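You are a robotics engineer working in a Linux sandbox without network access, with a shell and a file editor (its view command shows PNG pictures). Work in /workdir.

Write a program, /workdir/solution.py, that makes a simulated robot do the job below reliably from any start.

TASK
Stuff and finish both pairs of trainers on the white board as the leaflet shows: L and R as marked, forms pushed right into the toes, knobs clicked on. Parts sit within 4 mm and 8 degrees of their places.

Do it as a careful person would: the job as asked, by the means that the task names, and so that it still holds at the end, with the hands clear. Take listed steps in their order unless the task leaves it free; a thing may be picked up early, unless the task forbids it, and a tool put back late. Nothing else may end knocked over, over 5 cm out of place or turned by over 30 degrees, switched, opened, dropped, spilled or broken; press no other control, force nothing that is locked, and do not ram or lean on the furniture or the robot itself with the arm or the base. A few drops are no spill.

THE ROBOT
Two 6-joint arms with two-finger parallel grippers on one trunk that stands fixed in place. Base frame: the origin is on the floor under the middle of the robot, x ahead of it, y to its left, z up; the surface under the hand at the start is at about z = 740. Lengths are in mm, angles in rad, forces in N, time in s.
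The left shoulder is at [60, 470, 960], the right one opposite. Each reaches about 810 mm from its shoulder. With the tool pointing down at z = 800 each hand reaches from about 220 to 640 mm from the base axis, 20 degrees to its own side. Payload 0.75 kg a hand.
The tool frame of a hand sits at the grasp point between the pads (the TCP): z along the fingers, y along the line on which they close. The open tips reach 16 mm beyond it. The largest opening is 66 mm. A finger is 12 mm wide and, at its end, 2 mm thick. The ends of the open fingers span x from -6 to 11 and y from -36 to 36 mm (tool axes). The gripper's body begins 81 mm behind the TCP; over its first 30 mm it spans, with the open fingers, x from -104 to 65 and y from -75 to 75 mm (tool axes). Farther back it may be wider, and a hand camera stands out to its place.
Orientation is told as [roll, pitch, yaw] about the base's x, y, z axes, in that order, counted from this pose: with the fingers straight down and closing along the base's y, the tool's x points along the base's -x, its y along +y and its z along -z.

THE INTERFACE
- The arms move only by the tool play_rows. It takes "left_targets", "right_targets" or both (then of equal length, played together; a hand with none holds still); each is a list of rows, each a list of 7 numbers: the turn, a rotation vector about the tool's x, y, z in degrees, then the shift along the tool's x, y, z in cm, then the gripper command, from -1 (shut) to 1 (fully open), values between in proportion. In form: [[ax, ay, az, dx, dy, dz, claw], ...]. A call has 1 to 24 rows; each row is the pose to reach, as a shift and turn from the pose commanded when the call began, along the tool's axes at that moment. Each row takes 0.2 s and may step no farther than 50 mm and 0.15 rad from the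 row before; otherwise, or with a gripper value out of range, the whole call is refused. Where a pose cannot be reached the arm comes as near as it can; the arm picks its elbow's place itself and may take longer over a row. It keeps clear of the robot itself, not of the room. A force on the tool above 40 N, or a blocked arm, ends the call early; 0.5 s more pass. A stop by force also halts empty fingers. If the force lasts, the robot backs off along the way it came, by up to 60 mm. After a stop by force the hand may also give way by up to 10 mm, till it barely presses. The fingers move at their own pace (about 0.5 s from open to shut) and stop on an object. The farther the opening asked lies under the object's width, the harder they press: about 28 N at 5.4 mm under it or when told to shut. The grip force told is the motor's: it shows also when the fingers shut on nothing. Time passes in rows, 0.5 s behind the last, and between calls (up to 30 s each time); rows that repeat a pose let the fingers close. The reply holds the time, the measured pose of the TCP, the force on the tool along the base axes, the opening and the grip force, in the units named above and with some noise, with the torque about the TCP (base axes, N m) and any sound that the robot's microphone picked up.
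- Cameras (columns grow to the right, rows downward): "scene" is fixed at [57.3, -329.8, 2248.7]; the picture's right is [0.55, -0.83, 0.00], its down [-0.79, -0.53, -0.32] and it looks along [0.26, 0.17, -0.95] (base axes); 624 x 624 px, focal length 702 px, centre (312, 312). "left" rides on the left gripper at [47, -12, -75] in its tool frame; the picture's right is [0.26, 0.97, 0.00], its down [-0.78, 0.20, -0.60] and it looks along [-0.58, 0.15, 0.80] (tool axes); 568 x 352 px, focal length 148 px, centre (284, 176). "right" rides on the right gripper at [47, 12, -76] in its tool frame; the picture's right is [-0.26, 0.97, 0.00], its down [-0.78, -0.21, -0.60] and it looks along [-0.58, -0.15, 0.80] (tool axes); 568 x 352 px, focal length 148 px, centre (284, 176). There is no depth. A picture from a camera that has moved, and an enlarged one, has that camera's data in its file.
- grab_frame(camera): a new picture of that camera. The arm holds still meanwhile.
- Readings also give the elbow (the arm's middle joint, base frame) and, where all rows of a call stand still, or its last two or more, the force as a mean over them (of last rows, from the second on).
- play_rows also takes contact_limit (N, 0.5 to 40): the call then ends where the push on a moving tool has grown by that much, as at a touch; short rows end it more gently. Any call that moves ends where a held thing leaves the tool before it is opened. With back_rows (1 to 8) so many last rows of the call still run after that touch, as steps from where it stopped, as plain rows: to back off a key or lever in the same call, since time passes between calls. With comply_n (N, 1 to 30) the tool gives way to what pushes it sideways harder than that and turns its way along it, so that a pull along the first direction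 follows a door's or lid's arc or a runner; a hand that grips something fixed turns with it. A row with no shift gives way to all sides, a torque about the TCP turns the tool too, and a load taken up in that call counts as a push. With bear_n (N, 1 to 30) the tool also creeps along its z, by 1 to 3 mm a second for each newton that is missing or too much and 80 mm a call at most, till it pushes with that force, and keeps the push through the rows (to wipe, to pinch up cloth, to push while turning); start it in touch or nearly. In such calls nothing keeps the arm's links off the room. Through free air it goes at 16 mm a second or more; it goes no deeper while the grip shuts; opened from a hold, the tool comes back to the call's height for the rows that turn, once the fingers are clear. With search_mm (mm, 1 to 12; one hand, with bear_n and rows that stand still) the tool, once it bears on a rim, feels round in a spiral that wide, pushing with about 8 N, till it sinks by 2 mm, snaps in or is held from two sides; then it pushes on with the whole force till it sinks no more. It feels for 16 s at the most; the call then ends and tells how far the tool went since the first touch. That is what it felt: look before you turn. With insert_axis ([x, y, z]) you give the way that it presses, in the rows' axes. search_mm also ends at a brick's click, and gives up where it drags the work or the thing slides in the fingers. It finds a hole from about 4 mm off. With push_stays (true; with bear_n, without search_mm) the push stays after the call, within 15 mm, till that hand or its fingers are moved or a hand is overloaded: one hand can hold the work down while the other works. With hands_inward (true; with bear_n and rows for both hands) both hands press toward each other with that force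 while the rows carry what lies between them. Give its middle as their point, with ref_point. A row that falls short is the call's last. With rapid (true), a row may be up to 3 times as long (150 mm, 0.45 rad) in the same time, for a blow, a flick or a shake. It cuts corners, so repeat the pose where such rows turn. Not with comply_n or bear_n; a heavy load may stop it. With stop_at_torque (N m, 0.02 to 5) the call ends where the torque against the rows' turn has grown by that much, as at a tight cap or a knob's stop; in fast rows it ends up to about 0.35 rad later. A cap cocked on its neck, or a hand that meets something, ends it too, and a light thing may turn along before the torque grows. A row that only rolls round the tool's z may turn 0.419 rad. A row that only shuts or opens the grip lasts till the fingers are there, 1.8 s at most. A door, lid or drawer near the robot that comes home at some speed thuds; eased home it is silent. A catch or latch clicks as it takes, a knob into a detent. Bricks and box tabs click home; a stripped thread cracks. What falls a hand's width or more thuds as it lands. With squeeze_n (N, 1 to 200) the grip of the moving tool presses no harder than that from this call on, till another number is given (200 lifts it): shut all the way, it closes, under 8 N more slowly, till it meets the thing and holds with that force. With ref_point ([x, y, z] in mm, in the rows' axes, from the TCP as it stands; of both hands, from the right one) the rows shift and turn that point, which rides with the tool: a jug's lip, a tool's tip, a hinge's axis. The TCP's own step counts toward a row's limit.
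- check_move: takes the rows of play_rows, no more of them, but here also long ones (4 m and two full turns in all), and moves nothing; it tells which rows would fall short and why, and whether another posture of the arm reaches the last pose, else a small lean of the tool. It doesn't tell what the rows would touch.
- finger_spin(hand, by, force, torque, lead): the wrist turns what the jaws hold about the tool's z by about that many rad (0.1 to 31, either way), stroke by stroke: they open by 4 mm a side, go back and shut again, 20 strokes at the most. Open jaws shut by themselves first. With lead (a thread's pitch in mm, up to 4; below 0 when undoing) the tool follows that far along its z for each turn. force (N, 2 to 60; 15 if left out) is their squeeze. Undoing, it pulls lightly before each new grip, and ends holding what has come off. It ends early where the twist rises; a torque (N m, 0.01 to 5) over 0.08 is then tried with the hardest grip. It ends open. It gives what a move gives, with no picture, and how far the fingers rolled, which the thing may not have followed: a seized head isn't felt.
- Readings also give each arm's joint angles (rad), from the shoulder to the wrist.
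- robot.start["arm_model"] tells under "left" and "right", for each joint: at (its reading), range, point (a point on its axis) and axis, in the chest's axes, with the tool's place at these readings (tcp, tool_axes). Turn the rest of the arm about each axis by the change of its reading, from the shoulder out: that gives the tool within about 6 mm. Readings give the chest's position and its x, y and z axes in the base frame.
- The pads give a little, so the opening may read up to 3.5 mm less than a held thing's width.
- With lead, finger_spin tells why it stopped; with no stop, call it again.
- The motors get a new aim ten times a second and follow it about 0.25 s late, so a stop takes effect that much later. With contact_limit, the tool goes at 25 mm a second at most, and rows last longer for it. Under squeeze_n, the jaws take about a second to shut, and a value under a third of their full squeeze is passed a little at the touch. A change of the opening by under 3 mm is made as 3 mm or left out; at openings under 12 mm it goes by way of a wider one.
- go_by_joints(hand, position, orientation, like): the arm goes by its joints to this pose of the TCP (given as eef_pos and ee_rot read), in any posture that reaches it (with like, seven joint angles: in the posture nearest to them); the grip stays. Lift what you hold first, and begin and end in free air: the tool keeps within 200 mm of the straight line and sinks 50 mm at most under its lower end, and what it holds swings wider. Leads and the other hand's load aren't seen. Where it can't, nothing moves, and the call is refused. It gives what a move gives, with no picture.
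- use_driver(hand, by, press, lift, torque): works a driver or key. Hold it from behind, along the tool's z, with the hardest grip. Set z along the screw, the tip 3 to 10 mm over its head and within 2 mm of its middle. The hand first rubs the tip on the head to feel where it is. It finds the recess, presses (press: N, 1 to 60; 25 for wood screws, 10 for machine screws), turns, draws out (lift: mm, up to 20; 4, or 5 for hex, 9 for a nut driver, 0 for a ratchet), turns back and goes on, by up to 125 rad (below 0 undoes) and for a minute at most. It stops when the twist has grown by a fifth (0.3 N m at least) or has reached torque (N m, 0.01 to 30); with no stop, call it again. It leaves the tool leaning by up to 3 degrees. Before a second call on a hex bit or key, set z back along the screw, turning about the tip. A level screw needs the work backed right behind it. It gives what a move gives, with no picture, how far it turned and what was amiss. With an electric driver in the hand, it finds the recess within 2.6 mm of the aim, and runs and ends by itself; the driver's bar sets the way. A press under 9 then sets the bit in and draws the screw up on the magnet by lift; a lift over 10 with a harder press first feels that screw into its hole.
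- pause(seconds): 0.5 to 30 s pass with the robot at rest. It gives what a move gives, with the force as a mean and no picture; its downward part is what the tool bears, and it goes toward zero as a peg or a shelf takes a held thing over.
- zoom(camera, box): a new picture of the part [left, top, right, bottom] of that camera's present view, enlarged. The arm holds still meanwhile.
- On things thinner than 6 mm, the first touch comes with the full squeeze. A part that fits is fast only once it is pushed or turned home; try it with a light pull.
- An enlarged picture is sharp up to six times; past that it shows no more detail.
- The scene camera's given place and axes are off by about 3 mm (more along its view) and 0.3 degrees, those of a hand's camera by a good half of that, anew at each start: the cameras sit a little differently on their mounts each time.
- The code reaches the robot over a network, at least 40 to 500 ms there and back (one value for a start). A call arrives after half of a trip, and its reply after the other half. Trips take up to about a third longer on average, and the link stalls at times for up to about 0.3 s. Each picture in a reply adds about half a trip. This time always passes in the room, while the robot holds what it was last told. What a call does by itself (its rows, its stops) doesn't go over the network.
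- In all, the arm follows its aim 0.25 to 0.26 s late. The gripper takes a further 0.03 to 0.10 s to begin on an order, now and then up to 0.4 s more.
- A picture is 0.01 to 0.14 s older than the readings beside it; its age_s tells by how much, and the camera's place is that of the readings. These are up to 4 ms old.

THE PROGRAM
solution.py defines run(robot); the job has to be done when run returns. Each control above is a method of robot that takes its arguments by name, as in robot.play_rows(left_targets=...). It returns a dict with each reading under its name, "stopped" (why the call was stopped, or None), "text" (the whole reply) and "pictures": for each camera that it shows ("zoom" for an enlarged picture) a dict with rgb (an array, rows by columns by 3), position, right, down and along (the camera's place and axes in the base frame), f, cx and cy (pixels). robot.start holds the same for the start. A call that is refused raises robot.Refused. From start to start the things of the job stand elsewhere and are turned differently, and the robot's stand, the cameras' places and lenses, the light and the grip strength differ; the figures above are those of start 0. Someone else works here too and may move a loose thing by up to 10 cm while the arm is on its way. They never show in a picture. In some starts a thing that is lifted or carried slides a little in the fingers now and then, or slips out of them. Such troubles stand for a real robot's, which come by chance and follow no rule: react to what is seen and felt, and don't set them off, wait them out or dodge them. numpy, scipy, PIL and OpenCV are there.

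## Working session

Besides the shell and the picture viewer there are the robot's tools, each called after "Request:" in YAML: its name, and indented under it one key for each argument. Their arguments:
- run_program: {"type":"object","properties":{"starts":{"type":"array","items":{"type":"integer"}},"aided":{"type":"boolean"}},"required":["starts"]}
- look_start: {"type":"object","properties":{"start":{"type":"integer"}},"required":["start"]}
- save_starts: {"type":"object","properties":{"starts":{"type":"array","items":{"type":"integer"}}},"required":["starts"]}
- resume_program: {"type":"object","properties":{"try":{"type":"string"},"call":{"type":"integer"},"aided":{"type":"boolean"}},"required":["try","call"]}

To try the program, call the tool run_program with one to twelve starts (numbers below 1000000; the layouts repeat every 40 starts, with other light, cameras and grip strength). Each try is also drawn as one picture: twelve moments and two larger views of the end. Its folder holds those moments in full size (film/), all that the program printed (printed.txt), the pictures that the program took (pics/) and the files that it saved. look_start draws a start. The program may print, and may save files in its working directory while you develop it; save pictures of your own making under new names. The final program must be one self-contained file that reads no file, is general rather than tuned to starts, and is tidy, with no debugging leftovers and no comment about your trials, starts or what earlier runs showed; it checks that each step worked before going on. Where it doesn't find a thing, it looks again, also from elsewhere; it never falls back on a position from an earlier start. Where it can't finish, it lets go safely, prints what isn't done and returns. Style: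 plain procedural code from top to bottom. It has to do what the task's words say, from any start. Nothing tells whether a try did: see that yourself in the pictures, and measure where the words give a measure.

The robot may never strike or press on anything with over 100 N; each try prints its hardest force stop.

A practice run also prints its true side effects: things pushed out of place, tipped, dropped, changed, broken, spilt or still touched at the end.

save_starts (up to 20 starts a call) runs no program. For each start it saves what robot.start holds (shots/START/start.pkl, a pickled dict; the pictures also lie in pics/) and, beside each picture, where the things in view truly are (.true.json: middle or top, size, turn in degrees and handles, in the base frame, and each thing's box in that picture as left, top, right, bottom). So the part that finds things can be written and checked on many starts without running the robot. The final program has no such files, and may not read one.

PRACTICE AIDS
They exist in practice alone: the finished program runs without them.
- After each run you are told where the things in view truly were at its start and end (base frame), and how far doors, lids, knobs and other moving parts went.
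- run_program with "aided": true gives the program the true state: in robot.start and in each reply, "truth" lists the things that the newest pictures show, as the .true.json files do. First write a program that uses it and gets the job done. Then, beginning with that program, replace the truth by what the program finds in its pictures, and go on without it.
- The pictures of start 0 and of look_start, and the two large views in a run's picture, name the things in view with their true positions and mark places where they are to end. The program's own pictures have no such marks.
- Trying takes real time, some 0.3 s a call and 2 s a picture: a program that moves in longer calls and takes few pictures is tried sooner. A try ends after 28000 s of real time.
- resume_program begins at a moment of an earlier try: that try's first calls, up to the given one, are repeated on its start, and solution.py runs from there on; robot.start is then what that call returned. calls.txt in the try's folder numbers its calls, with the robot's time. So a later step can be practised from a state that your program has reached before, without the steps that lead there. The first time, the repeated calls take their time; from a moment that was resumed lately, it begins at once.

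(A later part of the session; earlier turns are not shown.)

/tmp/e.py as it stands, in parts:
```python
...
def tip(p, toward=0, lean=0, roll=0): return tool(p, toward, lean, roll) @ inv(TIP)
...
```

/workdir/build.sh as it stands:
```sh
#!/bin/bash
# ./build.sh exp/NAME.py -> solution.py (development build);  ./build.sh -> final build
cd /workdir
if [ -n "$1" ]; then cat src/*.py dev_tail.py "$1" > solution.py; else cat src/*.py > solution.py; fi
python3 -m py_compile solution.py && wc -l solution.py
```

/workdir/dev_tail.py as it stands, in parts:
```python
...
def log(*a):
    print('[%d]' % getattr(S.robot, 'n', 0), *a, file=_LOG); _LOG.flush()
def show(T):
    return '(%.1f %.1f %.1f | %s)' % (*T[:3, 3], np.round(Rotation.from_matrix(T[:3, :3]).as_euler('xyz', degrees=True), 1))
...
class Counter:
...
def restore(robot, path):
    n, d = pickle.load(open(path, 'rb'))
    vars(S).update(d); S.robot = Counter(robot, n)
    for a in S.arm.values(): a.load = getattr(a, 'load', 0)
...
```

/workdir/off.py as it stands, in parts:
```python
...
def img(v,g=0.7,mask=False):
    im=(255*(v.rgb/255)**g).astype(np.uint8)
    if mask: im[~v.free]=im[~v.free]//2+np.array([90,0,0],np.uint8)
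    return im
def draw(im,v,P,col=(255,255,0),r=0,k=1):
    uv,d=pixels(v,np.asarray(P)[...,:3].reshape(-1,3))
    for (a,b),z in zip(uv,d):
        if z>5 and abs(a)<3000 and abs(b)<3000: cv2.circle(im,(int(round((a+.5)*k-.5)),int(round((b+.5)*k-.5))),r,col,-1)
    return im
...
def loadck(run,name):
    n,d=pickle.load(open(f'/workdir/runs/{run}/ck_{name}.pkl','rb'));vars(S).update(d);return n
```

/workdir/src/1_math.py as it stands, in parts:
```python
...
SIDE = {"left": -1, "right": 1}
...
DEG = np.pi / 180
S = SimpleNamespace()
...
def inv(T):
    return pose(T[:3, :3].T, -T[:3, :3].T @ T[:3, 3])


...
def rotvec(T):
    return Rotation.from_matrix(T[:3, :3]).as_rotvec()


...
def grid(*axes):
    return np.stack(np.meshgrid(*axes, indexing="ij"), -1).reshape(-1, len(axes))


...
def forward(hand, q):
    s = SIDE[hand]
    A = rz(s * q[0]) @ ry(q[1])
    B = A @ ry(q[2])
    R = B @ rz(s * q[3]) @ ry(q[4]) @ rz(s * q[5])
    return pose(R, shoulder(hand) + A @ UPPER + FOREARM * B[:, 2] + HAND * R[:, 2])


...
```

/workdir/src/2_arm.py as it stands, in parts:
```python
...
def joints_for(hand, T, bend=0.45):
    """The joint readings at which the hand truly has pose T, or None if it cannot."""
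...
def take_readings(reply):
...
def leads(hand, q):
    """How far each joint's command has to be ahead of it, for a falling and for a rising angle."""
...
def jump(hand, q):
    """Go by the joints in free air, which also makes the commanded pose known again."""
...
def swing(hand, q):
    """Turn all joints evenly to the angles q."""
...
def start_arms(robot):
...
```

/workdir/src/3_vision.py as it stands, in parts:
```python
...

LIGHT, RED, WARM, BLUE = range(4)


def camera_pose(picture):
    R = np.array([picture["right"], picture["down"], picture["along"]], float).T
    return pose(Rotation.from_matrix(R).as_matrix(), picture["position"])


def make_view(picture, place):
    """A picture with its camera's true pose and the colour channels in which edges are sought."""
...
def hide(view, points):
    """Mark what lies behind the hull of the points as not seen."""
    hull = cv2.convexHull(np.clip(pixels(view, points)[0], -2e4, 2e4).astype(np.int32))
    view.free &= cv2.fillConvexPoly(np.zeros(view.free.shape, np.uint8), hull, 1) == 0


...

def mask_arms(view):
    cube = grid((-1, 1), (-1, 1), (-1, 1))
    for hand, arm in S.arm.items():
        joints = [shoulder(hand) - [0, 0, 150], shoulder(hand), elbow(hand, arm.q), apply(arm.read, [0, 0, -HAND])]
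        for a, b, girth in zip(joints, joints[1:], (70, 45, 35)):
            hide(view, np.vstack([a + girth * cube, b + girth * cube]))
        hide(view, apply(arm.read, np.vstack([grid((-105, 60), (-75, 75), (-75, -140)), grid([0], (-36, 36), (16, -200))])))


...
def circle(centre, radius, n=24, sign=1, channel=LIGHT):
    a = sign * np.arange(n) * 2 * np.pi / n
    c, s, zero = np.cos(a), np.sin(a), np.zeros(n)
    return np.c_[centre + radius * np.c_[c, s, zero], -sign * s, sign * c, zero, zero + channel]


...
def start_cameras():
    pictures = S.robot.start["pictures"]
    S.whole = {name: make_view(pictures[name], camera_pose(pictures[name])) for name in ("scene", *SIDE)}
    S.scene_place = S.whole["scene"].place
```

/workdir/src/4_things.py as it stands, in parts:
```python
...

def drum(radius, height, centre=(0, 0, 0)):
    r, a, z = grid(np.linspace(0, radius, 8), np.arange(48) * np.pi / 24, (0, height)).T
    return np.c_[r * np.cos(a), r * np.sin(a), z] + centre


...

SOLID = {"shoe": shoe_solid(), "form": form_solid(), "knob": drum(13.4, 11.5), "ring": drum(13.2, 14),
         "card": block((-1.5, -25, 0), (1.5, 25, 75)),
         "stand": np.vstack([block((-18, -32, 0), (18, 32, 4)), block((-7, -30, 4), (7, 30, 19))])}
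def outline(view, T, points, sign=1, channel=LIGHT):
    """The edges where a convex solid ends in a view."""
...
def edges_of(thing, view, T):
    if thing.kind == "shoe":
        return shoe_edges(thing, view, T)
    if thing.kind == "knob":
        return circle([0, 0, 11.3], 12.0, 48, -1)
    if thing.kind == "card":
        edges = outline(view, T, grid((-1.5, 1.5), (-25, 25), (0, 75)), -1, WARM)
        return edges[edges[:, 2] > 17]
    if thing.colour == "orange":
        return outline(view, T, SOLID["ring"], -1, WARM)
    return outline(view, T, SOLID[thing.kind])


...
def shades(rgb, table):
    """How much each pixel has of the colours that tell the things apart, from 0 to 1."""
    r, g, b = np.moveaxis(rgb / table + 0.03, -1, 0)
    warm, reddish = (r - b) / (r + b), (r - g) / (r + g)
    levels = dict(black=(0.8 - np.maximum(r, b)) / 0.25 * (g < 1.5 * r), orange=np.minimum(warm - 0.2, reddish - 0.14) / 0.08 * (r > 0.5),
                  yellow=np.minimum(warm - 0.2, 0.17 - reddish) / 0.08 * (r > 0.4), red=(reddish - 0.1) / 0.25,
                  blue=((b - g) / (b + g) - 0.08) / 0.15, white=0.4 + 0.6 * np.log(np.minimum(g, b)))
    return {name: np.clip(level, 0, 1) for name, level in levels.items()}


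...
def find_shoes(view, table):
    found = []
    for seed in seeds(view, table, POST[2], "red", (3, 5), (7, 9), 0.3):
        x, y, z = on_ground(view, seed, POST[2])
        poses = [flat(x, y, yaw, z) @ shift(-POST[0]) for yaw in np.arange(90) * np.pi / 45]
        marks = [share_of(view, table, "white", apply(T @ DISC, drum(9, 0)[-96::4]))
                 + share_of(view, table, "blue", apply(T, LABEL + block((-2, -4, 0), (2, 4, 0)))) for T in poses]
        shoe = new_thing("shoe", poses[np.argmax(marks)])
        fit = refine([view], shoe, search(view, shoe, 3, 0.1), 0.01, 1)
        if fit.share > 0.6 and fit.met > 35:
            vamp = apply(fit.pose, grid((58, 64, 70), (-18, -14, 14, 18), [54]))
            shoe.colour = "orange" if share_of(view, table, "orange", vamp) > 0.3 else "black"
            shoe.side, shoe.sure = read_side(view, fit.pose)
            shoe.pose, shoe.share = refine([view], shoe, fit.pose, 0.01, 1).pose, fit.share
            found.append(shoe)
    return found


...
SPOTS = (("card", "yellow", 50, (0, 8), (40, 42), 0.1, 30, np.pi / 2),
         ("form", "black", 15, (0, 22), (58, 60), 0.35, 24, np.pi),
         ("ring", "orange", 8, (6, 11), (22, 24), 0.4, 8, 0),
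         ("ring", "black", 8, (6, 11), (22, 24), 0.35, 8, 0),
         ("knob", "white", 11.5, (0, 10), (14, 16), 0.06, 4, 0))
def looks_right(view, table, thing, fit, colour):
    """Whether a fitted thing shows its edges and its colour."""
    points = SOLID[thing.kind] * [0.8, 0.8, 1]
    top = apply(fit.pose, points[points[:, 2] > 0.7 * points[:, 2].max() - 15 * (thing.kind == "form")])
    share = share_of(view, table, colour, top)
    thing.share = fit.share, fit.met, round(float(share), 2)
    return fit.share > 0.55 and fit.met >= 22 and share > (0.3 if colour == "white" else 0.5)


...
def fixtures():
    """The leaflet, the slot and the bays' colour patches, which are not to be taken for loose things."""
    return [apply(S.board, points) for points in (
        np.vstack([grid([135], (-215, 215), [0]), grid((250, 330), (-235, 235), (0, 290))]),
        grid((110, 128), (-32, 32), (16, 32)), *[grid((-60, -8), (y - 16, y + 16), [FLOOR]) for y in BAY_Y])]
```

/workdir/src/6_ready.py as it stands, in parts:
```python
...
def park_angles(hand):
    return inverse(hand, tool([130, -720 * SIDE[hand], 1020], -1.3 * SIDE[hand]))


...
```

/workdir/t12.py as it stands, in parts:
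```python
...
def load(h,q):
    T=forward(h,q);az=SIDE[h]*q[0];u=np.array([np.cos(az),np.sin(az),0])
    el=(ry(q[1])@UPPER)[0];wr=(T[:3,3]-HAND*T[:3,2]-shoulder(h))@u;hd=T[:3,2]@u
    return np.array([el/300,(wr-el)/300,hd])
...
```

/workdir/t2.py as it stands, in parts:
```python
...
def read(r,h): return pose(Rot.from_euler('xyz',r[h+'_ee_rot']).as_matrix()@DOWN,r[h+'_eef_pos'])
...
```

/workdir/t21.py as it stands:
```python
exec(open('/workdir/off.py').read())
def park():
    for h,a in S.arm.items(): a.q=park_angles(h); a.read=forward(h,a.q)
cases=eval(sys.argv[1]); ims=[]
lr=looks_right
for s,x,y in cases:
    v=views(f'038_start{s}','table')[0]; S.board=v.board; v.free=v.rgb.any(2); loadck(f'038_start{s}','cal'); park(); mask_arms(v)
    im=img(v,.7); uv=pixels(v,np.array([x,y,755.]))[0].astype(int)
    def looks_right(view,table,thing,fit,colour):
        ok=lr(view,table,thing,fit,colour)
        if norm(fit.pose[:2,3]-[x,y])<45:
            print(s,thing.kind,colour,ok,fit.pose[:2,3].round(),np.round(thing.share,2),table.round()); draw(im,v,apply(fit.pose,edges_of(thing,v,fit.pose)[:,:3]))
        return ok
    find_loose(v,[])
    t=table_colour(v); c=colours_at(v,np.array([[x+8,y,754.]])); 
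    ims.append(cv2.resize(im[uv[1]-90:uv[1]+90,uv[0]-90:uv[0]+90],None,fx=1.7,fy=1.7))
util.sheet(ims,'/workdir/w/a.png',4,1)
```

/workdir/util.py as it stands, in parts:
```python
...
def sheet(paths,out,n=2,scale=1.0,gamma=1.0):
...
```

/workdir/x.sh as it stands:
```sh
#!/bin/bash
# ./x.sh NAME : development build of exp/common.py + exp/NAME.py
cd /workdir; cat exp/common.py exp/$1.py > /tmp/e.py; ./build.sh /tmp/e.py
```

View /workdir/w/a.png

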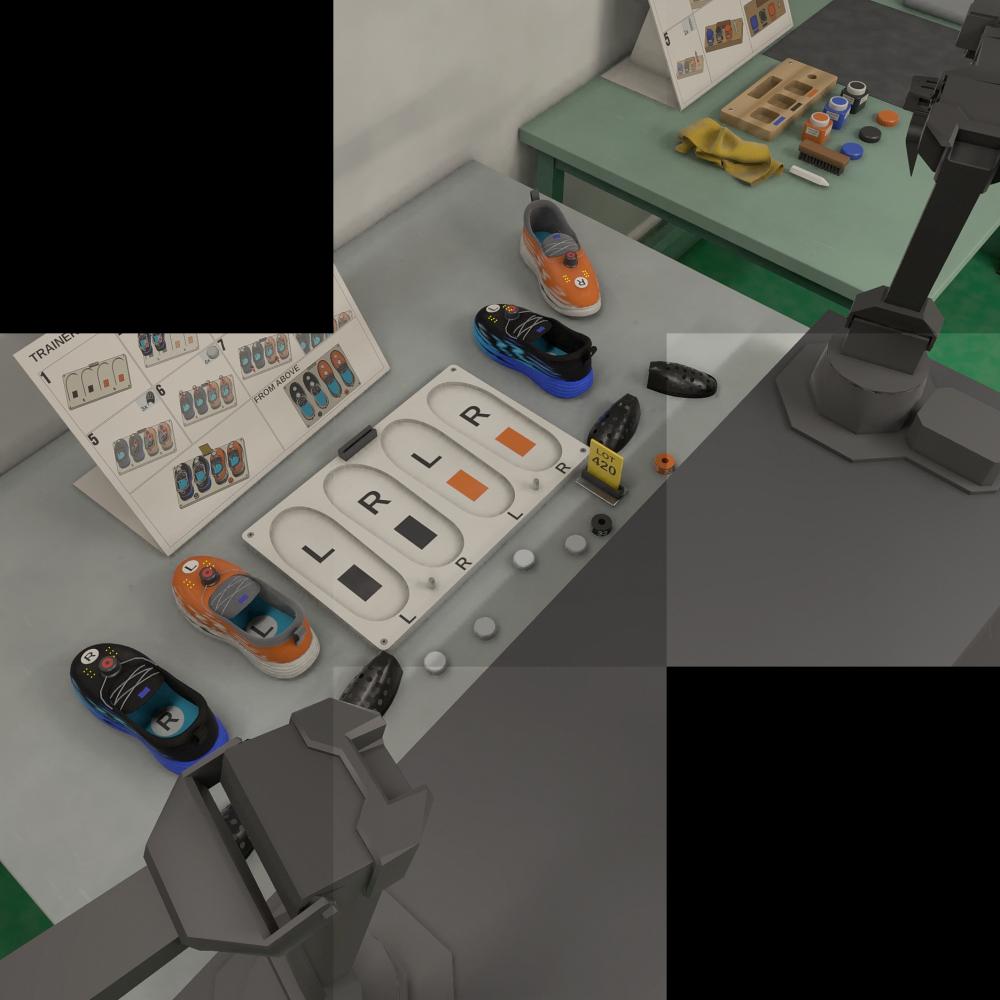

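```bash
cd /workdir && python3 - <<'E'
p='src/4_things.py'; s=open(p).read()
s=s.replace('''    if thing.colour == "orange":
        return outline(view, T, SOLID["ring"], -1, WARM)
''','')
s=s.replace('''"orange", vamp) > 0.3''','''"orange", vamp) > 0.6''')
s=s.replace('''def drum(radius, height, centre=(0, 0, 0)):
    r, a, z = grid(np.linspace(0, radius, 8)''','''def drum(radius, height, centre=(0, 0, 0), hole=0.0):
    r, a, z = grid(np.linspace(hole, radius, 8)''').replace('drum(13.2, 14)','drum(13.2, 14, hole=7)')
s=s.replace("black=(0.8 - np.maximum(r, b)) / 0.25 * (g < 1.5 * r)","black=-1.25 * np.log(np.maximum(r, b)) * (g < 1.5 * r)")
s=s.replace('(22, 24), 0.35, 8, 0)','(22, 24), 0.2, 8, 0)').replace('(58, 60), 0.35, 24','(58, 60), 0.3, 24')
s=s.replace('(0.3 if colour == "white" else 0.5)','(0.3 if colour in ("white", "black") else 0.5)')
open(p,'w').write(s)
E
python3 t20.py '038_start*'; cat > /tmp/t.py <<'E'
exec(open('/workdir/off.py').read())
ims=[]
for s in (1,5,10,13,2,9):
    p=pickle.load(open(f'/workdir/shots/{s}/start.pkl','rb'))['pictures']['scene']
    v=make_view(p,camera_pose(p)); im=img(v,.6); print(s,p['position'])
    for z,c in ((833,(255,255,0)),):
        draw(im,v,grid(np.arange(-200,251,50),np.arange(-650,651,10),[z]),c)
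    ims.append(im)
util.sheet(ims,'/workdir/w/a.png',3,.9)
E
python3 /tmp/t.py
```

```text
s/038_start1 5.2s MISS small shoe form [285.0, 421.0, 756.0]
    MISS black size ring [229.0, -149.0, 747.0]
    bR0.58 oL0.54 bL0.59 oR0.60 off [ 0.29 -3.52]
/038_start10 4.9s MISS orange size ring [263.0, 281.0, 747.0]
    bR0.63 oL0.61 bL0.59 oR0.59 off [-4.04  4.54]
/038_start13 4.7s bR0.63 oL0.60 bL0.61 oR0.62 off [3.39 0.81]
/038_start14 5.8s bR0.61 oL0.60 bL0.59 oR0.57 off [2.34 8.12]
/038_start18 5.3s MISS orange size ring [434.0, -84.0, 747.0]
    bR0.60 oL0.61 bL0.58 oR0.62 off [-1.7  -5.92]
s/038_start2 5.4s bR0.60 oL0.58 bL0.61 oR0.55 off [-2.28  1.69]
s/038_start3 4.9s bR0.60 oL0.60 bL0.57 oR0.62 off [-2.91  3.61]
s/038_start5 5.2s BAD black R shoe d [-2.45  1.82] yaw 0.1 0.72 0.51
    bR0.51 oL0.59 bL0.61 oR0.61 off [ 1.6  -1.85]
s/038_start6 5.4s bR0.63 oL0.60 bL0.58 oR0.61 off [-3.02  0.99]
s/038_start9 5.8s MISS orange size ring [283.0, -181.0, 747.0]
    FALSE orange ring [ 757. -347.] [ 0.58 37.    0.63]
    bR0.60 oL0.61 bL0.58 oR0.58 off [ 0.82 -1.07]
1 [-139.9  488.  1754.1]
5 [ 130.  1256.8 1617.7]
10 [  -2.6   21.  1947.5]
13 [ -34.9  -33.5 2303.9]
2 [ 146.   788.3 1669.8]
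9 [ 188.7 -164.  1932.5]
```

View /workdir/w/a.png

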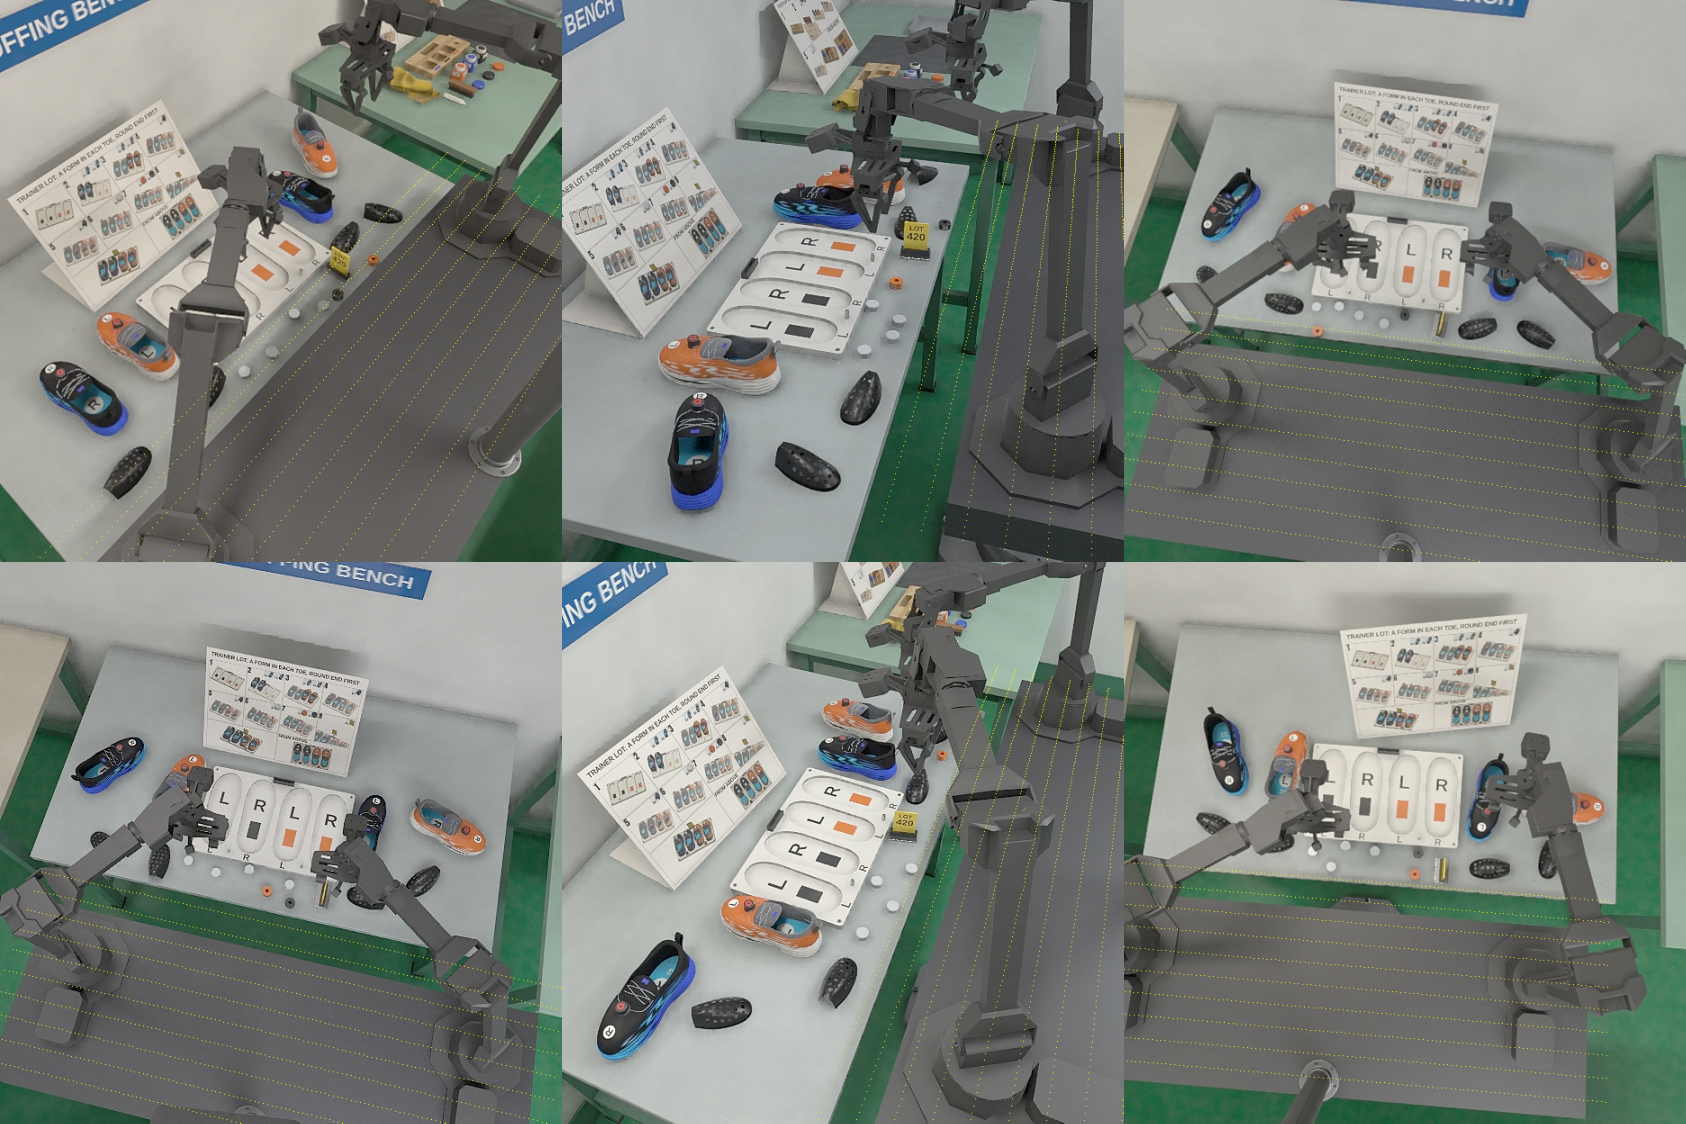

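```bash
cd /workdir; python3 t21.py "[(1,229,-149),(10,263,281),(18,434,-84),(9,283,-181),(9,757,-347)]"
```

```text
1 knob white True [ 235. -107.] [ 0.75 36.    0.4 ] [100. 101.  93.]
10 ring orange False [260. 286.] [ 0.45 29.    1.  ] [ 97. 102.  98.]
10 ring black False [235. 275.] [0.14 9.   0.3 ] [ 97. 102.  98.]
18 ring orange False [431. -95.] [ 0.38 24.    0.84] [133. 137. 128.]
9 form black False [ 318. -200.] [0.15 9.   0.28] [122. 125. 117.]
9 ring orange False [ 284. -182.] [ 0.42 27.    1.  ] [122. 125. 117.]
9 form black False [ 733. -322.] [ 0.43 12.    0.44] [122. 125. 117.]
9 ring orange True [ 757. -347.] [ 0.58 37.    0.63] [122. 125. 117.]
9 ring black False [ 735. -346.] [ 0.4  19.    0.29] [122. 125. 117.]
9 knob white False [ 788. -352.] [ 0.33 14.    0.49] [122. 125. 117.]
```

View /workdir/w/a.png

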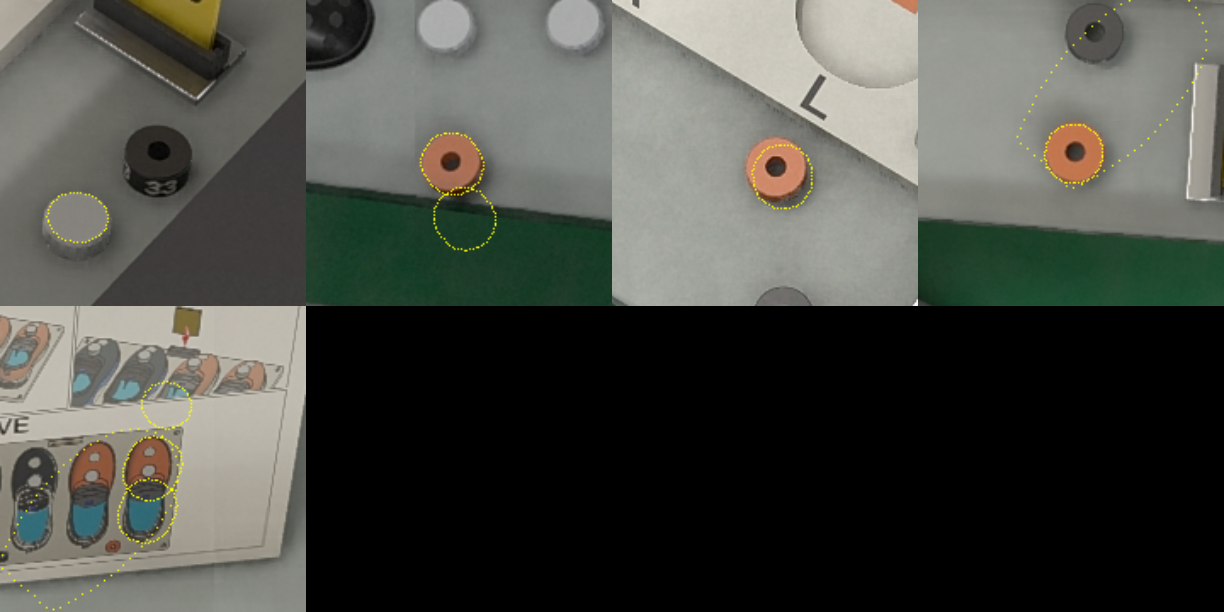

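```bash
cd /workdir && python3 - <<'E'
p='src/4_things.py'; s=open(p).read()
s=s.replace('''    return outline(view, T, SOLID[thing.kind])
''','''    if thing.colour == "orange":
        edges = outline(view, T, SOLID["ring"], -1, WARM)
        return np.vstack([edges[edges[:, 2] > 13], circle([0, 0, 14], 4.8, 16, 1, WARM)])
    return outline(view, T, SOLID[thing.kind])
''')
s=s.replace('''np.vstack([grid([135], (-215, 215), [0]), grid((250, 330), (-235, 235), (0, 290))])''','''np.vstack([grid([135], (-320, 320), [0]), grid((260, 360), (-320, 320), (0, 290))])''')
open(p,'w').write(s)
p='src/3_vision.py'; s=open(p).read()
s=s.replace('''def mask_arms(view):
    cube = grid((-1, 1), (-1, 1), (-1, 1))
''','''def mask_arms(view):
    cube = grid((-1, 1), (-1, 1), (-1, 1))
    hide(view, grid((0, PLATE[0]), (-590, 590), PLATE[1:]))
''').replace("LIGHT, RED, WARM, BLUE = range(4)\n","LIGHT, RED, WARM, BLUE = range(4)\nPLATE = (172.0, 835.0)\n")
open(p,'w').write(s)
E
python3 t20.py '038_start*' -v | grep -E "start|MISS|FALSE|BAD|ring|card|form" | cut -c1-90 | awk '/start/||/MISS/||/FALSE/||/ring/||/card/'
```

```text
s/038_start1 5.2s MISS small shoe form [285.0, 421.0, 756.0]
     black ring d [-0.07  0.6 ] yaw 0.0 [ 0.88 56.    1.  ] 0
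     orange ring d [-0.56  0.63] yaw 0.0 [ 0.86 36.    1.  ] 0
     card d [-0.28 -0.13] yaw -0.8 [ 0.88 36.    0.75] 0
/038_start10 4.7s  black L shoe d [-0.28  0.36] yaw -0.1 0.73 0.59
     black ring d [0.64 0.18] yaw 0.0 [ 0.8  51.    0.96] 0
     orange ring d [ 0.15 -0.03] yaw 0.0 [ 0.71 32.    1.  ] 0
     card d [ 0.56 -1.  ] yaw 0.3 [ 0.84 32.    0.91] 0
/038_start13 4.9s  black L shoe d [-0.59 -0.01] yaw -0.8 0.66 0.61
     black ring d [-0.01  0.3 ] yaw 0.0 [ 0.78 50.    0.98] 0
     orange ring d [0.76 0.  ] yaw 0.0 [ 0.87 40.    1.  ] 0
     card d [-0.51 -0.08] yaw -0.2 [ 0.86 32.    0.89] 0
/038_start14 5.9s  black L shoe d [-1.16 -0.36] yaw -0.3 0.71 0.59
     black ring d [0.   0.07] yaw 0.0 [ 0.78 50.    0.78] 0
     orange ring d [-0.18  0.13] yaw 0.0 [ 0.81 38.    1.  ] 0
     card d [-0.52 -0.25] yaw 0.4 [ 0.78 29.    0.96] 0
/038_start18 5.2s  black L shoe d [0.79 0.31] yaw 0.2 0.76 0.58
     black ring d [0.51 0.33] yaw 0.0 [ 0.81 52.    0.59] 0
     orange ring d [-0.21 -0.29] yaw 0.0 [ 0.87 39.    1.  ] 0
     card d [ 0.11 -0.31] yaw 0.4 [ 0.84 31.    0.91] 0
s/038_start2 6.1s  black L shoe d [-0.61  0.56] yaw -0.3 0.81 0.61
     black ring d [ 0.21 -0.18] yaw 0.0 [ 0.84 46.    1.  ] 0
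     orange ring d [-0.21 -0.99] yaw 0.0 [ 0.85 35.    1.  ] 0
     card d [-0.14  0.  ] yaw -0.3 [ 0.86 36.    0.82] 0
s/038_start3 5.7s  black L shoe d [0.66 0.25] yaw 0.3 0.8 0.57
     black ring d [0.53 0.4 ] yaw 0.0 [ 0.84 54.    0.59] 0
     orange ring d [0.   0.02] yaw 0.0 [ 0.85 40.    1.  ] 0
     card d [ 1.12 -0.19] yaw 0.6 [ 0.78 29.    0.96] 0
s/038_start5 5.5s  black L shoe d [0.5  1.47] yaw 0.4 0.78 0.61
     black ring d [ 0.92 -1.29] yaw 0.0 [ 0.86 55.    0.95] 0
     orange ring d [ 0.04 -1.06] yaw 0.0 [ 0.73 30.    1.  ] 0
     card d [ 0.48 -1.26] yaw -0.5 [ 0.88 37.    0.68] 0
s/038_start6 5.0s  black L shoe d [-0.    0.38] yaw -0.6 0.85 0.58
     black ring d [ 0.24 -0.1 ] yaw 0.0 [ 0.89 57.    0.92] 0
     orange ring d [ 0.41 -0.26] yaw 0.0 [ 0.83 39.    1.  ] 0
     card d [-0.   -0.15] yaw 0.1 [ 0.86 30.    0.88] 0
s/038_start9 5.2s  black L shoe d [ 0.49 -0.06] yaw -0.3 0.72 0.58
     black ring d [0.36 0.  ] yaw 0.0 [ 0.84 54.    0.93] 0
     orange ring d [ 0.49 -0.28] yaw 0.0 [ 0.82 41.    1.  ] 0
     card d [0.25 0.16] yaw 0.4 [ 0.83 30.    0.91] 0
```

```bash
cd /workdir && ls runs/038_start1 | head -20; tail -8 runs/038_start1/calls.txt | cut -c1-700; tail -14 runs/038_start1/log.txt | cut -c1-250
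```

```text
calls.txt
ck_cal.pkl
film
film.png
log.txt
pics
printed.txt
solution.py
v0012_table.pkl
40 73.3 s play_rows
41 74.4 s play_rows
42 74.7 s zoom
43 80.4 s play_rows
44 83.3 s play_rows
45 83.5 s zoom
46 84.6 s play_rows
47 86.0 s play_rows
[27] left True
[27] [-0.13 -0.09 -0.02  1.05  0.17  1.84] [-0.06  0.09  0.01] [ 2.05 -1.27  1.04] [-0.    0.04 -0.01] [-1.02  0.93  1.53]
[27] RES left [0.34 0.14 0.27 0.36 0.2  0.11 0.35]
[31] right True dp [ 2.4 -2.6 -0.4] dr [-0.7 -0.5  1. ] [ 0.84 -0.    2.23  0.    0.31 -0.01] False
[33] right True dp [-1.   0.9  0.7] dr [ 1.4 -0.5  0.4] [ 0.42  0.39  1.66  0.7   1.08 -1.54] False
[35] right True dp [-0.3 -0.8 -0.3] dr [ 0.1 -0.2  0.1] [ 0.86  0.38  1.54 -0.01  1.01 -1.18] False
[37] right True dp [ 0.2 -0.7  0. ] dr [ 0.   0.  -0.1] [ 1.29  0.4   1.65 -0.7   1.08  1.59] False
[39] right True dp [ 0.1 -0.   0.3] dr [ 0. -0. -0.] [ 1.38  0.17  2.13 -1.09  0.8   2.83] False
[42] right True dp [ 0.7  0.2 -0.4] dr [0.  0.1 0. ] [ 0.05 -0.43  2.73  0.58  1.03  2.94] False
[45] right True dp [0.2 0.2 0.3] dr [ 0.   0.1 -0. ] [ 1.23  0.44  1.78 -0.2   0.87  0.57] False
[45] right True
[45] [-0.33 -0.13 -0.16  0.78  0.52 -2.4 ] [ 0.08  0.04 -0.02] [-0.06 -2.36 -0.83] [ 0.21 -0.01 -0.01] [-0.99  0.46  1.86]
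[45] RES right [0.32 0.18 0.22 0.33 0.16 0.41 0.18]
[47] CHECKPOINT cal call 47 clock 86.0
```

```bash
cd /workdir && cat > exp/e25.py <<'E'
def experiment(robot):
    restore(robot, '/workdir/runs/038_start1/ck_cal.pkl')
    log(robot.start['text'][-600:])
    take_readings(S.robot.pause(seconds=0.5)); log(S.robot.last['text'])
    h = 'right'; arm = S.arm[h]
    log(arm.q, show(arm.read), show(arm.command))
    arm.command = forward(h, arm.q + leads(h, arm.q).mean(0)); arm.aim = arm.q
    r = S.robot
    f = r.r.play_rows
    def pr(**k):
        out = f(**k); log(len(k[h + '_targets']), np.array(k[h + '_targets'])[[0, -1]], out['stopped'], out['text']); return out
    r.play_rows = pr
    swing(h, park_angles(h)); log(arm.q, park_angles(h))
E
./x.sh e25; cat runs/038_start1/printed.txt | head
```

```text
1031 solution.py
```

Request:
resume_program:
  try: "038_start1"
  call: 45
  aided: true

```text
start 1: the program ran to its end; ended at 90 s after 2 calls; force stops 0; side effects: none; picture: runs/039_start1/film.png
truly, at the start (base frame, mm): small black trainer middle [491.0, -329.0, 787.0], turned -92.0 degrees; small shoe form middle [285.0, 421.0, 756.0], turned -172.0 degrees; small black trainer middle [460.0, 386.0, 787.0], turned -85.0 degrees; small shoe form middle [289.0, 219.0, 756.0], turned 11.0 degrees; small orange trainer middle [469.0, 241.0, 787.0], turned -85.0 degrees; small shoe form middle [315.0, -292.0, 756.0], turned 7.0 degrees; small orange trainer middle [576.0, -501.0, 787.0], turned 61.0 degrees; small shoe form middle [293.0, -433.0, 756.0], turned 121.0 degrees; black size ring middle [229.0, -149.0, 747.0], turned -90.0 degrees; orange size ring middle [225.0, -286.0, 747.0], turned 106.0 degrees; yellow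 lot card middle [268.0, -203.0, 782.0], turned 0.0 degrees; lacing knob middle [258.0, 135.0, 746.0], turned -90.0 degrees; lacing knob middle [244.0, 63.0, 746.0], turned 14.0 degrees; lacing knob middle [271.0, -43.0, 746.0], turned 27.0 degrees; lacing knob middle [235.0, -103.0, 746.0], turned 8.0 degrees; card stand middle [268.0, -203.0, 749.0], turned 0.0 degrees
truly, at the end (base frame, mm): small black trainer middle [491.0, -329.0, 787.0], turned -92.0 degrees; small shoe form middle [285.0, 421.0, 756.0], turned -172.0 degrees; small black trainer middle [460.0, 386.0, 787.0], turned -85.0 degrees; small shoe form middle [289.0, 219.0, 756.0], turned 11.0 degrees; small orange trainer middle [469.0, 241.0, 787.0], turned -85.0 degrees; small shoe form middle [315.0, -292.0, 756.0], turned 7.0 degrees; small orange trainer middle [576.0, -501.0, 787.0], turned 61.0 degrees; small shoe form middle [293.0, -433.0, 756.0], turned 121.0 degrees; black size ring middle [229.0, -149.0, 747.0], turned -90.0 degrees; orange size ring middle [225.0, -286.0, 747.0], turned 106.0 degrees; yellow lot card middle [268.0, -203.0, 782.0], turned 0.0 degrees; lacing knob middle [258.0, 135.0, 746.0], turned -90.0 degrees; lacing knob middle [244.0, 63.0, 746.0], turned 14.0 degrees; lacing knob middle [271.0, -43.0, 746.0], turned 27.0 degrees; lacing knob middle [235.0, -103.0, 746.0], turned 8.0 degrees
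truly, parts that move: small black left trainer tongue turns from -40 (shut) to 75 (open) degrees: 0 at the start, 0 to 0 on the way, 0 at the end; small orange left trainer tongue turns from -40 (shut) to 75 (open) degrees: 0 at the start, 0 to 0 on the way, 0 at the end
```

```bash
cd /workdir && cat runs/039_start1/log.txt | cut -c1-900
```

```text
[47] 1.88 times; it has an f, cx and cy of its own
[48] clock: 84.8
left_eef_pos: [129.6, 717.7, 1018.7]
left_ee_rot: [-0.002, 0.007, 1.305]
left_ft_force: [1.7, 3.1, -0.6]
left_mean force: [1.01, 3.51, -0.54]
left_wrist_torque: [0.06, 0.03, -0.04]
left_gripper_width: 65.9
left_grip_force: 0.2
left_joint angles: [-1.299, -0.321, 0.0, 2.042, 0.003, 1.428, 0.005]
left_elbow: [49.9, 433.0, 1263.1]
right_eef_pos: [234.8, -71.9, 827.1]
right_ee_rot: [-0.111, -0.119, 0.788]
right_ft_force: [-3.4, -10.7, 3.1]
right_mean force: [-3.38, -11.06, 3.57]
right_wrist_torque: [-0.3, 0.17, -0.16]
right_gripper_width: 65.9
right_grip_force: 0.1
right_joint angles: [1.227, 0.445, 0.0, 1.773, -0.199, 0.874, 0.569]
right_elbow: [122.1, -298.0, 1205.0]
chest position: [-0.1, -0.1, 960.1]
chest axes: [[1.0, 0.0, 0.0], [0.0, 1.0, 0.0], [0.0, 0.0, 1.0]]
[48] [ 1.23  0.44  1.78 -0.2   0.87  0.57] (234.8 -71.9 827.1 | [-173.6    6.8 -134.9]) (129.1 -717.7 1025.6 | [179.9   1.  105.5])
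[48] 24 [[  0.41   0.39   4.23  -0.89  -3.84  -0.92   1.  ]
 [  6.12  10.2  118.73  50.37 -40.79 -22.33   1.  ]] None clock: 90.4
left_eef_pos: [129.6, 717.6, 1019.0]
left_ee_rot: [-0.003, 0.005, 1.306]
left_ft_force: [0.0, 2.6, -0.7]
left_wrist_torque: [0.03, 0.01, -0.02]
left_gripper_width: 65.9
left_grip_force: 0.0
left_joint angles: [-1.299, -0.321, 0.0, 2.042, 0.003, 1.428, 0.005]
left_elbow: [49.9, 433.0, 1263.1]
right_eef_pos: [134.0, -714.1, 1017.8]
right_ee_rot: [0.0, -0.008, -1.29]
right_ft_force: [4.5, -10.9, 1.9]
right_wrist_torque: [-0.37, -0.02, -0.02]
right_gripper_width: 65.9
right_grip_force: 0.0
right_joint angles: [-1.276, -0.337, 0.0, 2.059, 0.0, 1.412, 0.012]
right_elbow: [47.2, -429.0, 1263.0]
right joints allow a turn about the tool's z of: [2.967, -2.967]
chest position: [-0.1, -0.1, 960.1]
chest axes: [[1.0, 0.0, 0.0], [0.0, 1.0, 0.0], [0.0, 0.0, 1.0]]
[48] [-1.28 -0.34  2.06 -0.    1.41  0.01] [-1.3  -0.32  2.04  0.    1.42  0.  ]
```

```bash
cd /workdir && diff <(sed -n '/^def play/,/^def start_arms/p' runs/038_start1/solution.py) <(sed -n '/^def play/,/^def start_arms/p' src/2_arm.py); sed -n '/^def calibrate/,/^# ====/p' runs/038_start1/solution.py; cat runs/038_start1/calls.txt | sed -n 26,47p | tr '\n' ';'; python3 - <<'E'
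exec(open('/workdir/off.py').read())
loadck('038_start1','cal'); a=S.arm['right']; print(a.q,a.aim,a.lost,show(a.read),show(a.command)); print(S.heard[-1500:])
E
```

```text
def calibrate(hand):
    """Learn the arm's errors by looking at the empty board from several postures."""
    arm = S.arm[hand]
    middle = apply(S.board, [-30, -40 * SIDE[hand], TOP])
    for aside, lean, roll in ((0, 35, 0), (55, 35, -10), (0, 12, 70), (-55, 35, 10), (-35, 45, -50), (30, 45, 70), (0, 15, -30)):
        T = tool(middle, bearing(hand, middle) + aside * DEG, lean * DEG, roll * DEG)
        q = within_reach(hand, T @ shift(z=-165 / np.cos(lean * DEG) ** 0.7))
        if q is not None:
            swing(hand, q)
            view = look(hand, box_corners(S.board, (-130, -205, 0), (130, 205, 20)))
            sight_board(hand, view, (0.14, 0.07, 0.04, 0.03, 0)[min(len(arm.sightings), 4)])
    return len(arm.sightings) >= 4


# ================================================================ DEV ONLY
26 41.8 s play_rows;27 42.0 s zoom;28 47.8 s play_rows;29 49.1 s play_rows;30 54.0 s play_rows;31 54.2 s zoom;32 57.0 s play_rows;33 57.1 s zoom;34 59.5 s play_rows;35 59.7 s zoom;36 64.4 s play_rows;37 64.6 s zoom;38 67.3 s play_rows;39 67.5 s zoom;40 73.3 s play_rows;41 74.4 s play_rows;42 74.7 s zoom;43 80.4 s play_rows;44 83.3 s play_rows;45 83.5 s zoom;46 84.6 s play_rows;47 86.0 s play_rows;[ 1.11  0.29  2.01 -0.19  0.8   0.63] [-1.3  -0.34  2.04  0.    1.43  0.  ] False (251.9 -145.1 831.4 | [-174.4    5.9 -145.2]) (129.1 -717.7 1025.6 | [179.9   1.  105.5])
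left_grip_force: 0.1
left_joint angles: [-1.299, -0.321, 0.0, 2.042, 0.003, 1.428, 0.005]
left_elbow: [50.0, 433.1, 1263.0]
right_eef_pos: [227.9, -72.6, 823.7]
right_ee_rot: [-0.124, -0.119, 0.82]
right_ft_force: [2.0, 3.7, 4.6]
right_wrist_torque: [-0.34, 0.21, -0.11]
right_gripper_width: 65.9
right_grip_force: 0.1
right_joint angles: [1.246, 0.443, 0.0, 1.789, -0.213, 0.864, 0.567]
right_elbow: [117.9, -297.0, 1205.1]
right hand out of reach, approached as far as the arm can: row 1 (row 1: the arm would meet the robot's body; short by 23.0 mm and 0.07 rad)
right joints allow a turn about the tool's z of: [1.571, 0.0]
chest position: [-0.1, -0.1, 960.1]
chest axes: [[1.0, 0.0, 0.0], [0.0, 1.0, 0.0], [0.0, 0.0, 1.0]]clock: 86.0
left_eef_pos: [130.0, 717.4, 1019.0]
left_ee_rot: [-0.003, 0.007, 1.306]
left_ft_force: [1.3, 3.5, -1.0]
left_wrist_torque: [0.02, 0.01, -0.02]
left_gripper_width: 65.9
left_grip_force: 0.0
left_joint angles: [-1.299, -0.321, 0.0, 2.042, 0.003, 1.428, 0.005]
left_elbow: [50.0, 433.1, 1263.0]
right_eef_pos: [251.9, -145.1, 831.4]
right_ee_rot: [-0.097, -0.103, 0.608]
right_ft_force: [5.3, 12.4, -4.3]
right_wrist_torque: [-0.38, 0.04, 0.03]
right_gripper_width: 65.9
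right_grip_force: 0.1
right_joint angles: [1.108, 0.297, 0.0, 2.005, -0.187, 0.806, 0.634]
right_elbow: [125.2, -341.0, 1229.1]
right joints allow a turn about the tool's z of: [2.443, -3.665]
chest position: [-0.1, -0.1, 960.1]
chest axes: [[1.0, 0.0, 0.0], [0.0, 1.0, 0.0], [0.0, 0.0, 1.0]]
```

```bash
cd /workdir
cat > exp/e26.py <<'E'
import re
def experiment(robot):
    start_arms(Counter(robot)); start_cameras()
    for h in SIDE: jump(h, park_angles(h))
    h = 'left'; arm = S.arm[h]
    def check(poses):
        rows = [np.r_[rotvec(D) / DEG, D[:3, 3] / 10, 1].tolist() for D in [inv(arm.command) @ T for T in poses]]
        return S.robot.check_move(left_targets=rows)['text']
    out = []
    first = True
    for y, az, lean, roll, z in [(100, -60, 0, 0, 742), (100, -60, 15, 0, 742), (100, -60, 30, 0, 742), (100, -90, 30, 0, 742), (100, -120, 30, 0, 742), (100, -30, 30, 0, 742), (100, 0, 30, 0, 742), (100, 0, 45, 0, 742),
                              (100, 0, 0, 0, 742), (100, -90, 0, 0, 742), (100, -150, 0, 0, 742), (100, 0, 0, 0, 800), (100, 0, 0, 0, 860), (100, 0, 30, 0, 800), (100, 0, 30, 0, 860), (100, 0, 55, 0, 806), (100, -20, 20, 180, 790),
                              (420, 0, 0, 0, 747), (420, 0, 40, 0, 747), (420, 90, 40, 0, 747), (420, -90, 40, 0, 747), (420, 180, 20, 180, 747), (420, 0, 0, 0, 850), (420, 45, 40, 0, 747), (420, 0, 0, 0, 950)]:
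        poses = [tip([x, y, z], az * DEG, lean * DEG, roll * DEG) for x in np.arange(380, 140, -10)]
        q = joints_for(h, tip([380, y, 900], az * DEG, lean * DEG, roll * DEG))
        if q is None: log(y, az, lean, roll, z, 'no start'); continue
        jump(h, q)
        t = check(poses)
        if first: log(t); first = False
        mine = [int(x) for x, T in zip(np.arange(380, 140, -10), poses) if joints_for(h, T) is None]
        m = re.findall(r'row (\d+): ([^;]*);', t)
        log(y, az, lean, roll, z, [(390 - 10 * int(a), b) for a, b in m][:2], 'mine', mine[:1])
E
./x.sh e26
```

```text
1040 solution.py
```

Request:
run_program:
  starts: [6]
  aided: true

```text
start 6: the program ran to its end; ended at 56 s after 52 calls; force stops 0; side effects: none; picture: runs/040_start6/film.png
truly, at the start (base frame, mm): small black trainer middle [584.0, -252.0, 787.0], turned -90.0 degrees; small shoe form middle [455.0, 475.0, 756.0], turned -19.0 degrees; small black trainer middle [639.0, 444.0, 787.0], turned -107.0 degrees; small shoe form middle [420.0, 271.0, 756.0], turned 177.0 degrees; small orange trainer middle [586.0, 282.0, 787.0], turned -93.0 degrees; small shoe form middle [409.0, -289.0, 756.0], turned 1.0 degrees; small orange trainer middle [609.0, -479.0, 787.0], turned -120.0 degrees; small shoe form middle [422.0, -424.0, 756.0], turned -20.0 degrees; black size ring middle [398.0, -86.0, 747.0], turned 142.0 degrees; orange size ring middle [433.0, -30.0, 747.0], turned -113.0 degrees; yellow lot card middle [401.0, -145.0, 782.0], turned 0.0 degrees; lacing knob middle [412.0, 177.0, 746.0], turned -155.0 degrees; lacing knob middle [402.0, 128.0, 746.0], turned -93.0 degrees; lacing knob middle [429.0, 73.0, 746.0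], turned -141.0 degrees; lacing knob middle [404.0, 23.0, 746.0], turned -97.0 degrees; card stand middle [401.0, -145.0, 749.0], turned 0.0 degrees
truly, at the end (base frame, mm): small black trainer middle [584.0, -252.0, 787.0], turned -90.0 degrees; small shoe form middle [455.0, 475.0, 756.0], turned -19.0 degrees; small black trainer middle [639.0, 444.0, 787.0], turned -107.0 degrees; small shoe form middle [420.0, 271.0, 756.0], turned 177.0 degrees; small orange trainer middle [586.0, 282.0, 787.0], turned -93.0 degrees; small shoe form middle [409.0, -289.0, 756.0], turned 1.0 degrees; small orange trainer middle [609.0, -479.0, 787.0], turned -120.0 degrees; small shoe form middle [422.0, -424.0, 756.0], turned -20.0 degrees; black size ring middle [398.0, -86.0, 747.0], turned 142.0 degrees; orange size ring middle [433.0, -30.0, 747.0], turned -113.0 degrees; yellow lot card middle [401.0, -145.0, 782.0], turned 0.0 degrees; lacing knob middle [412.0, 177.0, 746.0], turned -155.0 degrees; lacing knob middle [402.0, 128.0, 746.0], turned -93.0 degrees; lacing knob middle [429.0, 73.0, 746.0], turned -141.0 degrees; lacing knob middle [404.0, 23.0, 746.0], turned -97.0 degrees; small orange left trainer tongue middle [589.0, 282.0, 805.0], turned to 0.0 degrees (shut -40.0, open 75.0)
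truly, parts that move: small orange left trainer tongue turns from -40 (shut) to 75 (open) degrees: 0 at the start, 0 to 0 on the way, 0 at the end
```

```bash
cd /workdir && cat runs/040_start6/log.txt | cut -c1-1200
```

```text
[4] left hand would fall short: row 15, 16, 17, 18, 19, 20, 21, 22, 23, 24 (row 15: the arm would meet the robot's body; short by 8.0 mm and 0.0 rad; no clear posture reaches the last pose from here)
[4] 100 -60 0 0 742 [(240, "the arm would meet the robot's body")] mine []
[6] 100 -60 15 0 742 [(250, "the arm would meet the robot's body")] mine []
[8] 100 -60 30 0 742 [(270, "the arm would meet the robot's body")] mine [360]
[10] 100 -90 30 0 742 [(240, "the arm would meet the robot's body")] mine []
[12] 100 -120 30 0 742 [(220, "the arm would meet the robot's body")] mine []
[14] 100 -30 30 0 742 [(270, "the arm would meet the robot's body")] mine []
[16] 100 0 30 0 742 [(270, "the arm would meet the robot's body")] mine []
[18] 100 0 45 0 742 [(320, "the arm would meet the robot's body")] mine []
[20] 100 0 0 0 742 [(230, "the arm would meet the robot's body")] mine []
[22] 100 -90 0 0 742 [(240, "the arm would meet the robot's body")] mine []
[24] 100 -150 0 0 742 [(230, "the arm would meet the robot's body")] mine []
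[26] 100 0 0 0 800 [(180, "the arm would meet the robot's body")] mine []
[28] 100 0 0 0 860 [] mine []
[30] 100 0 30 0 800 [(210, "the arm would meet the robot's body")] mine []
[32] 100 0 30 0 860 [] mine []
[34] 100 0 55 0 806 [(290, "the arm would meet the robot's body")] mine []
[36] 100 -20 20 180 790 [(230, "the arm would meet the robot's body")] mine []
[38] 420 0 0 0 747 [(220, "the arm would meet the robot's body")] mine []
[40] 420 0 40 0 747 [(380, 'joint 6 at its end (1 is at the shoulder)')] mine [380]
[42] 420 90 40 0 747 [(240, "the arm would meet the robot's body")] mine [210]
[44] 420 -90 40 0 747 [(240, "the arm would meet the robot's body")] mine [250]
[46] 420 180 20 180 747 [(180, "the arm would meet the robot's body")] mine []
[48] 420 0 0 0 850 [(170, "the arm would meet the robot's body")] mine []
[50] 420 45 40 0 747 [(280, "the arm would meet the robot's body")] mine [300]
[52] 420 0 0 0 950 [] mine []
```

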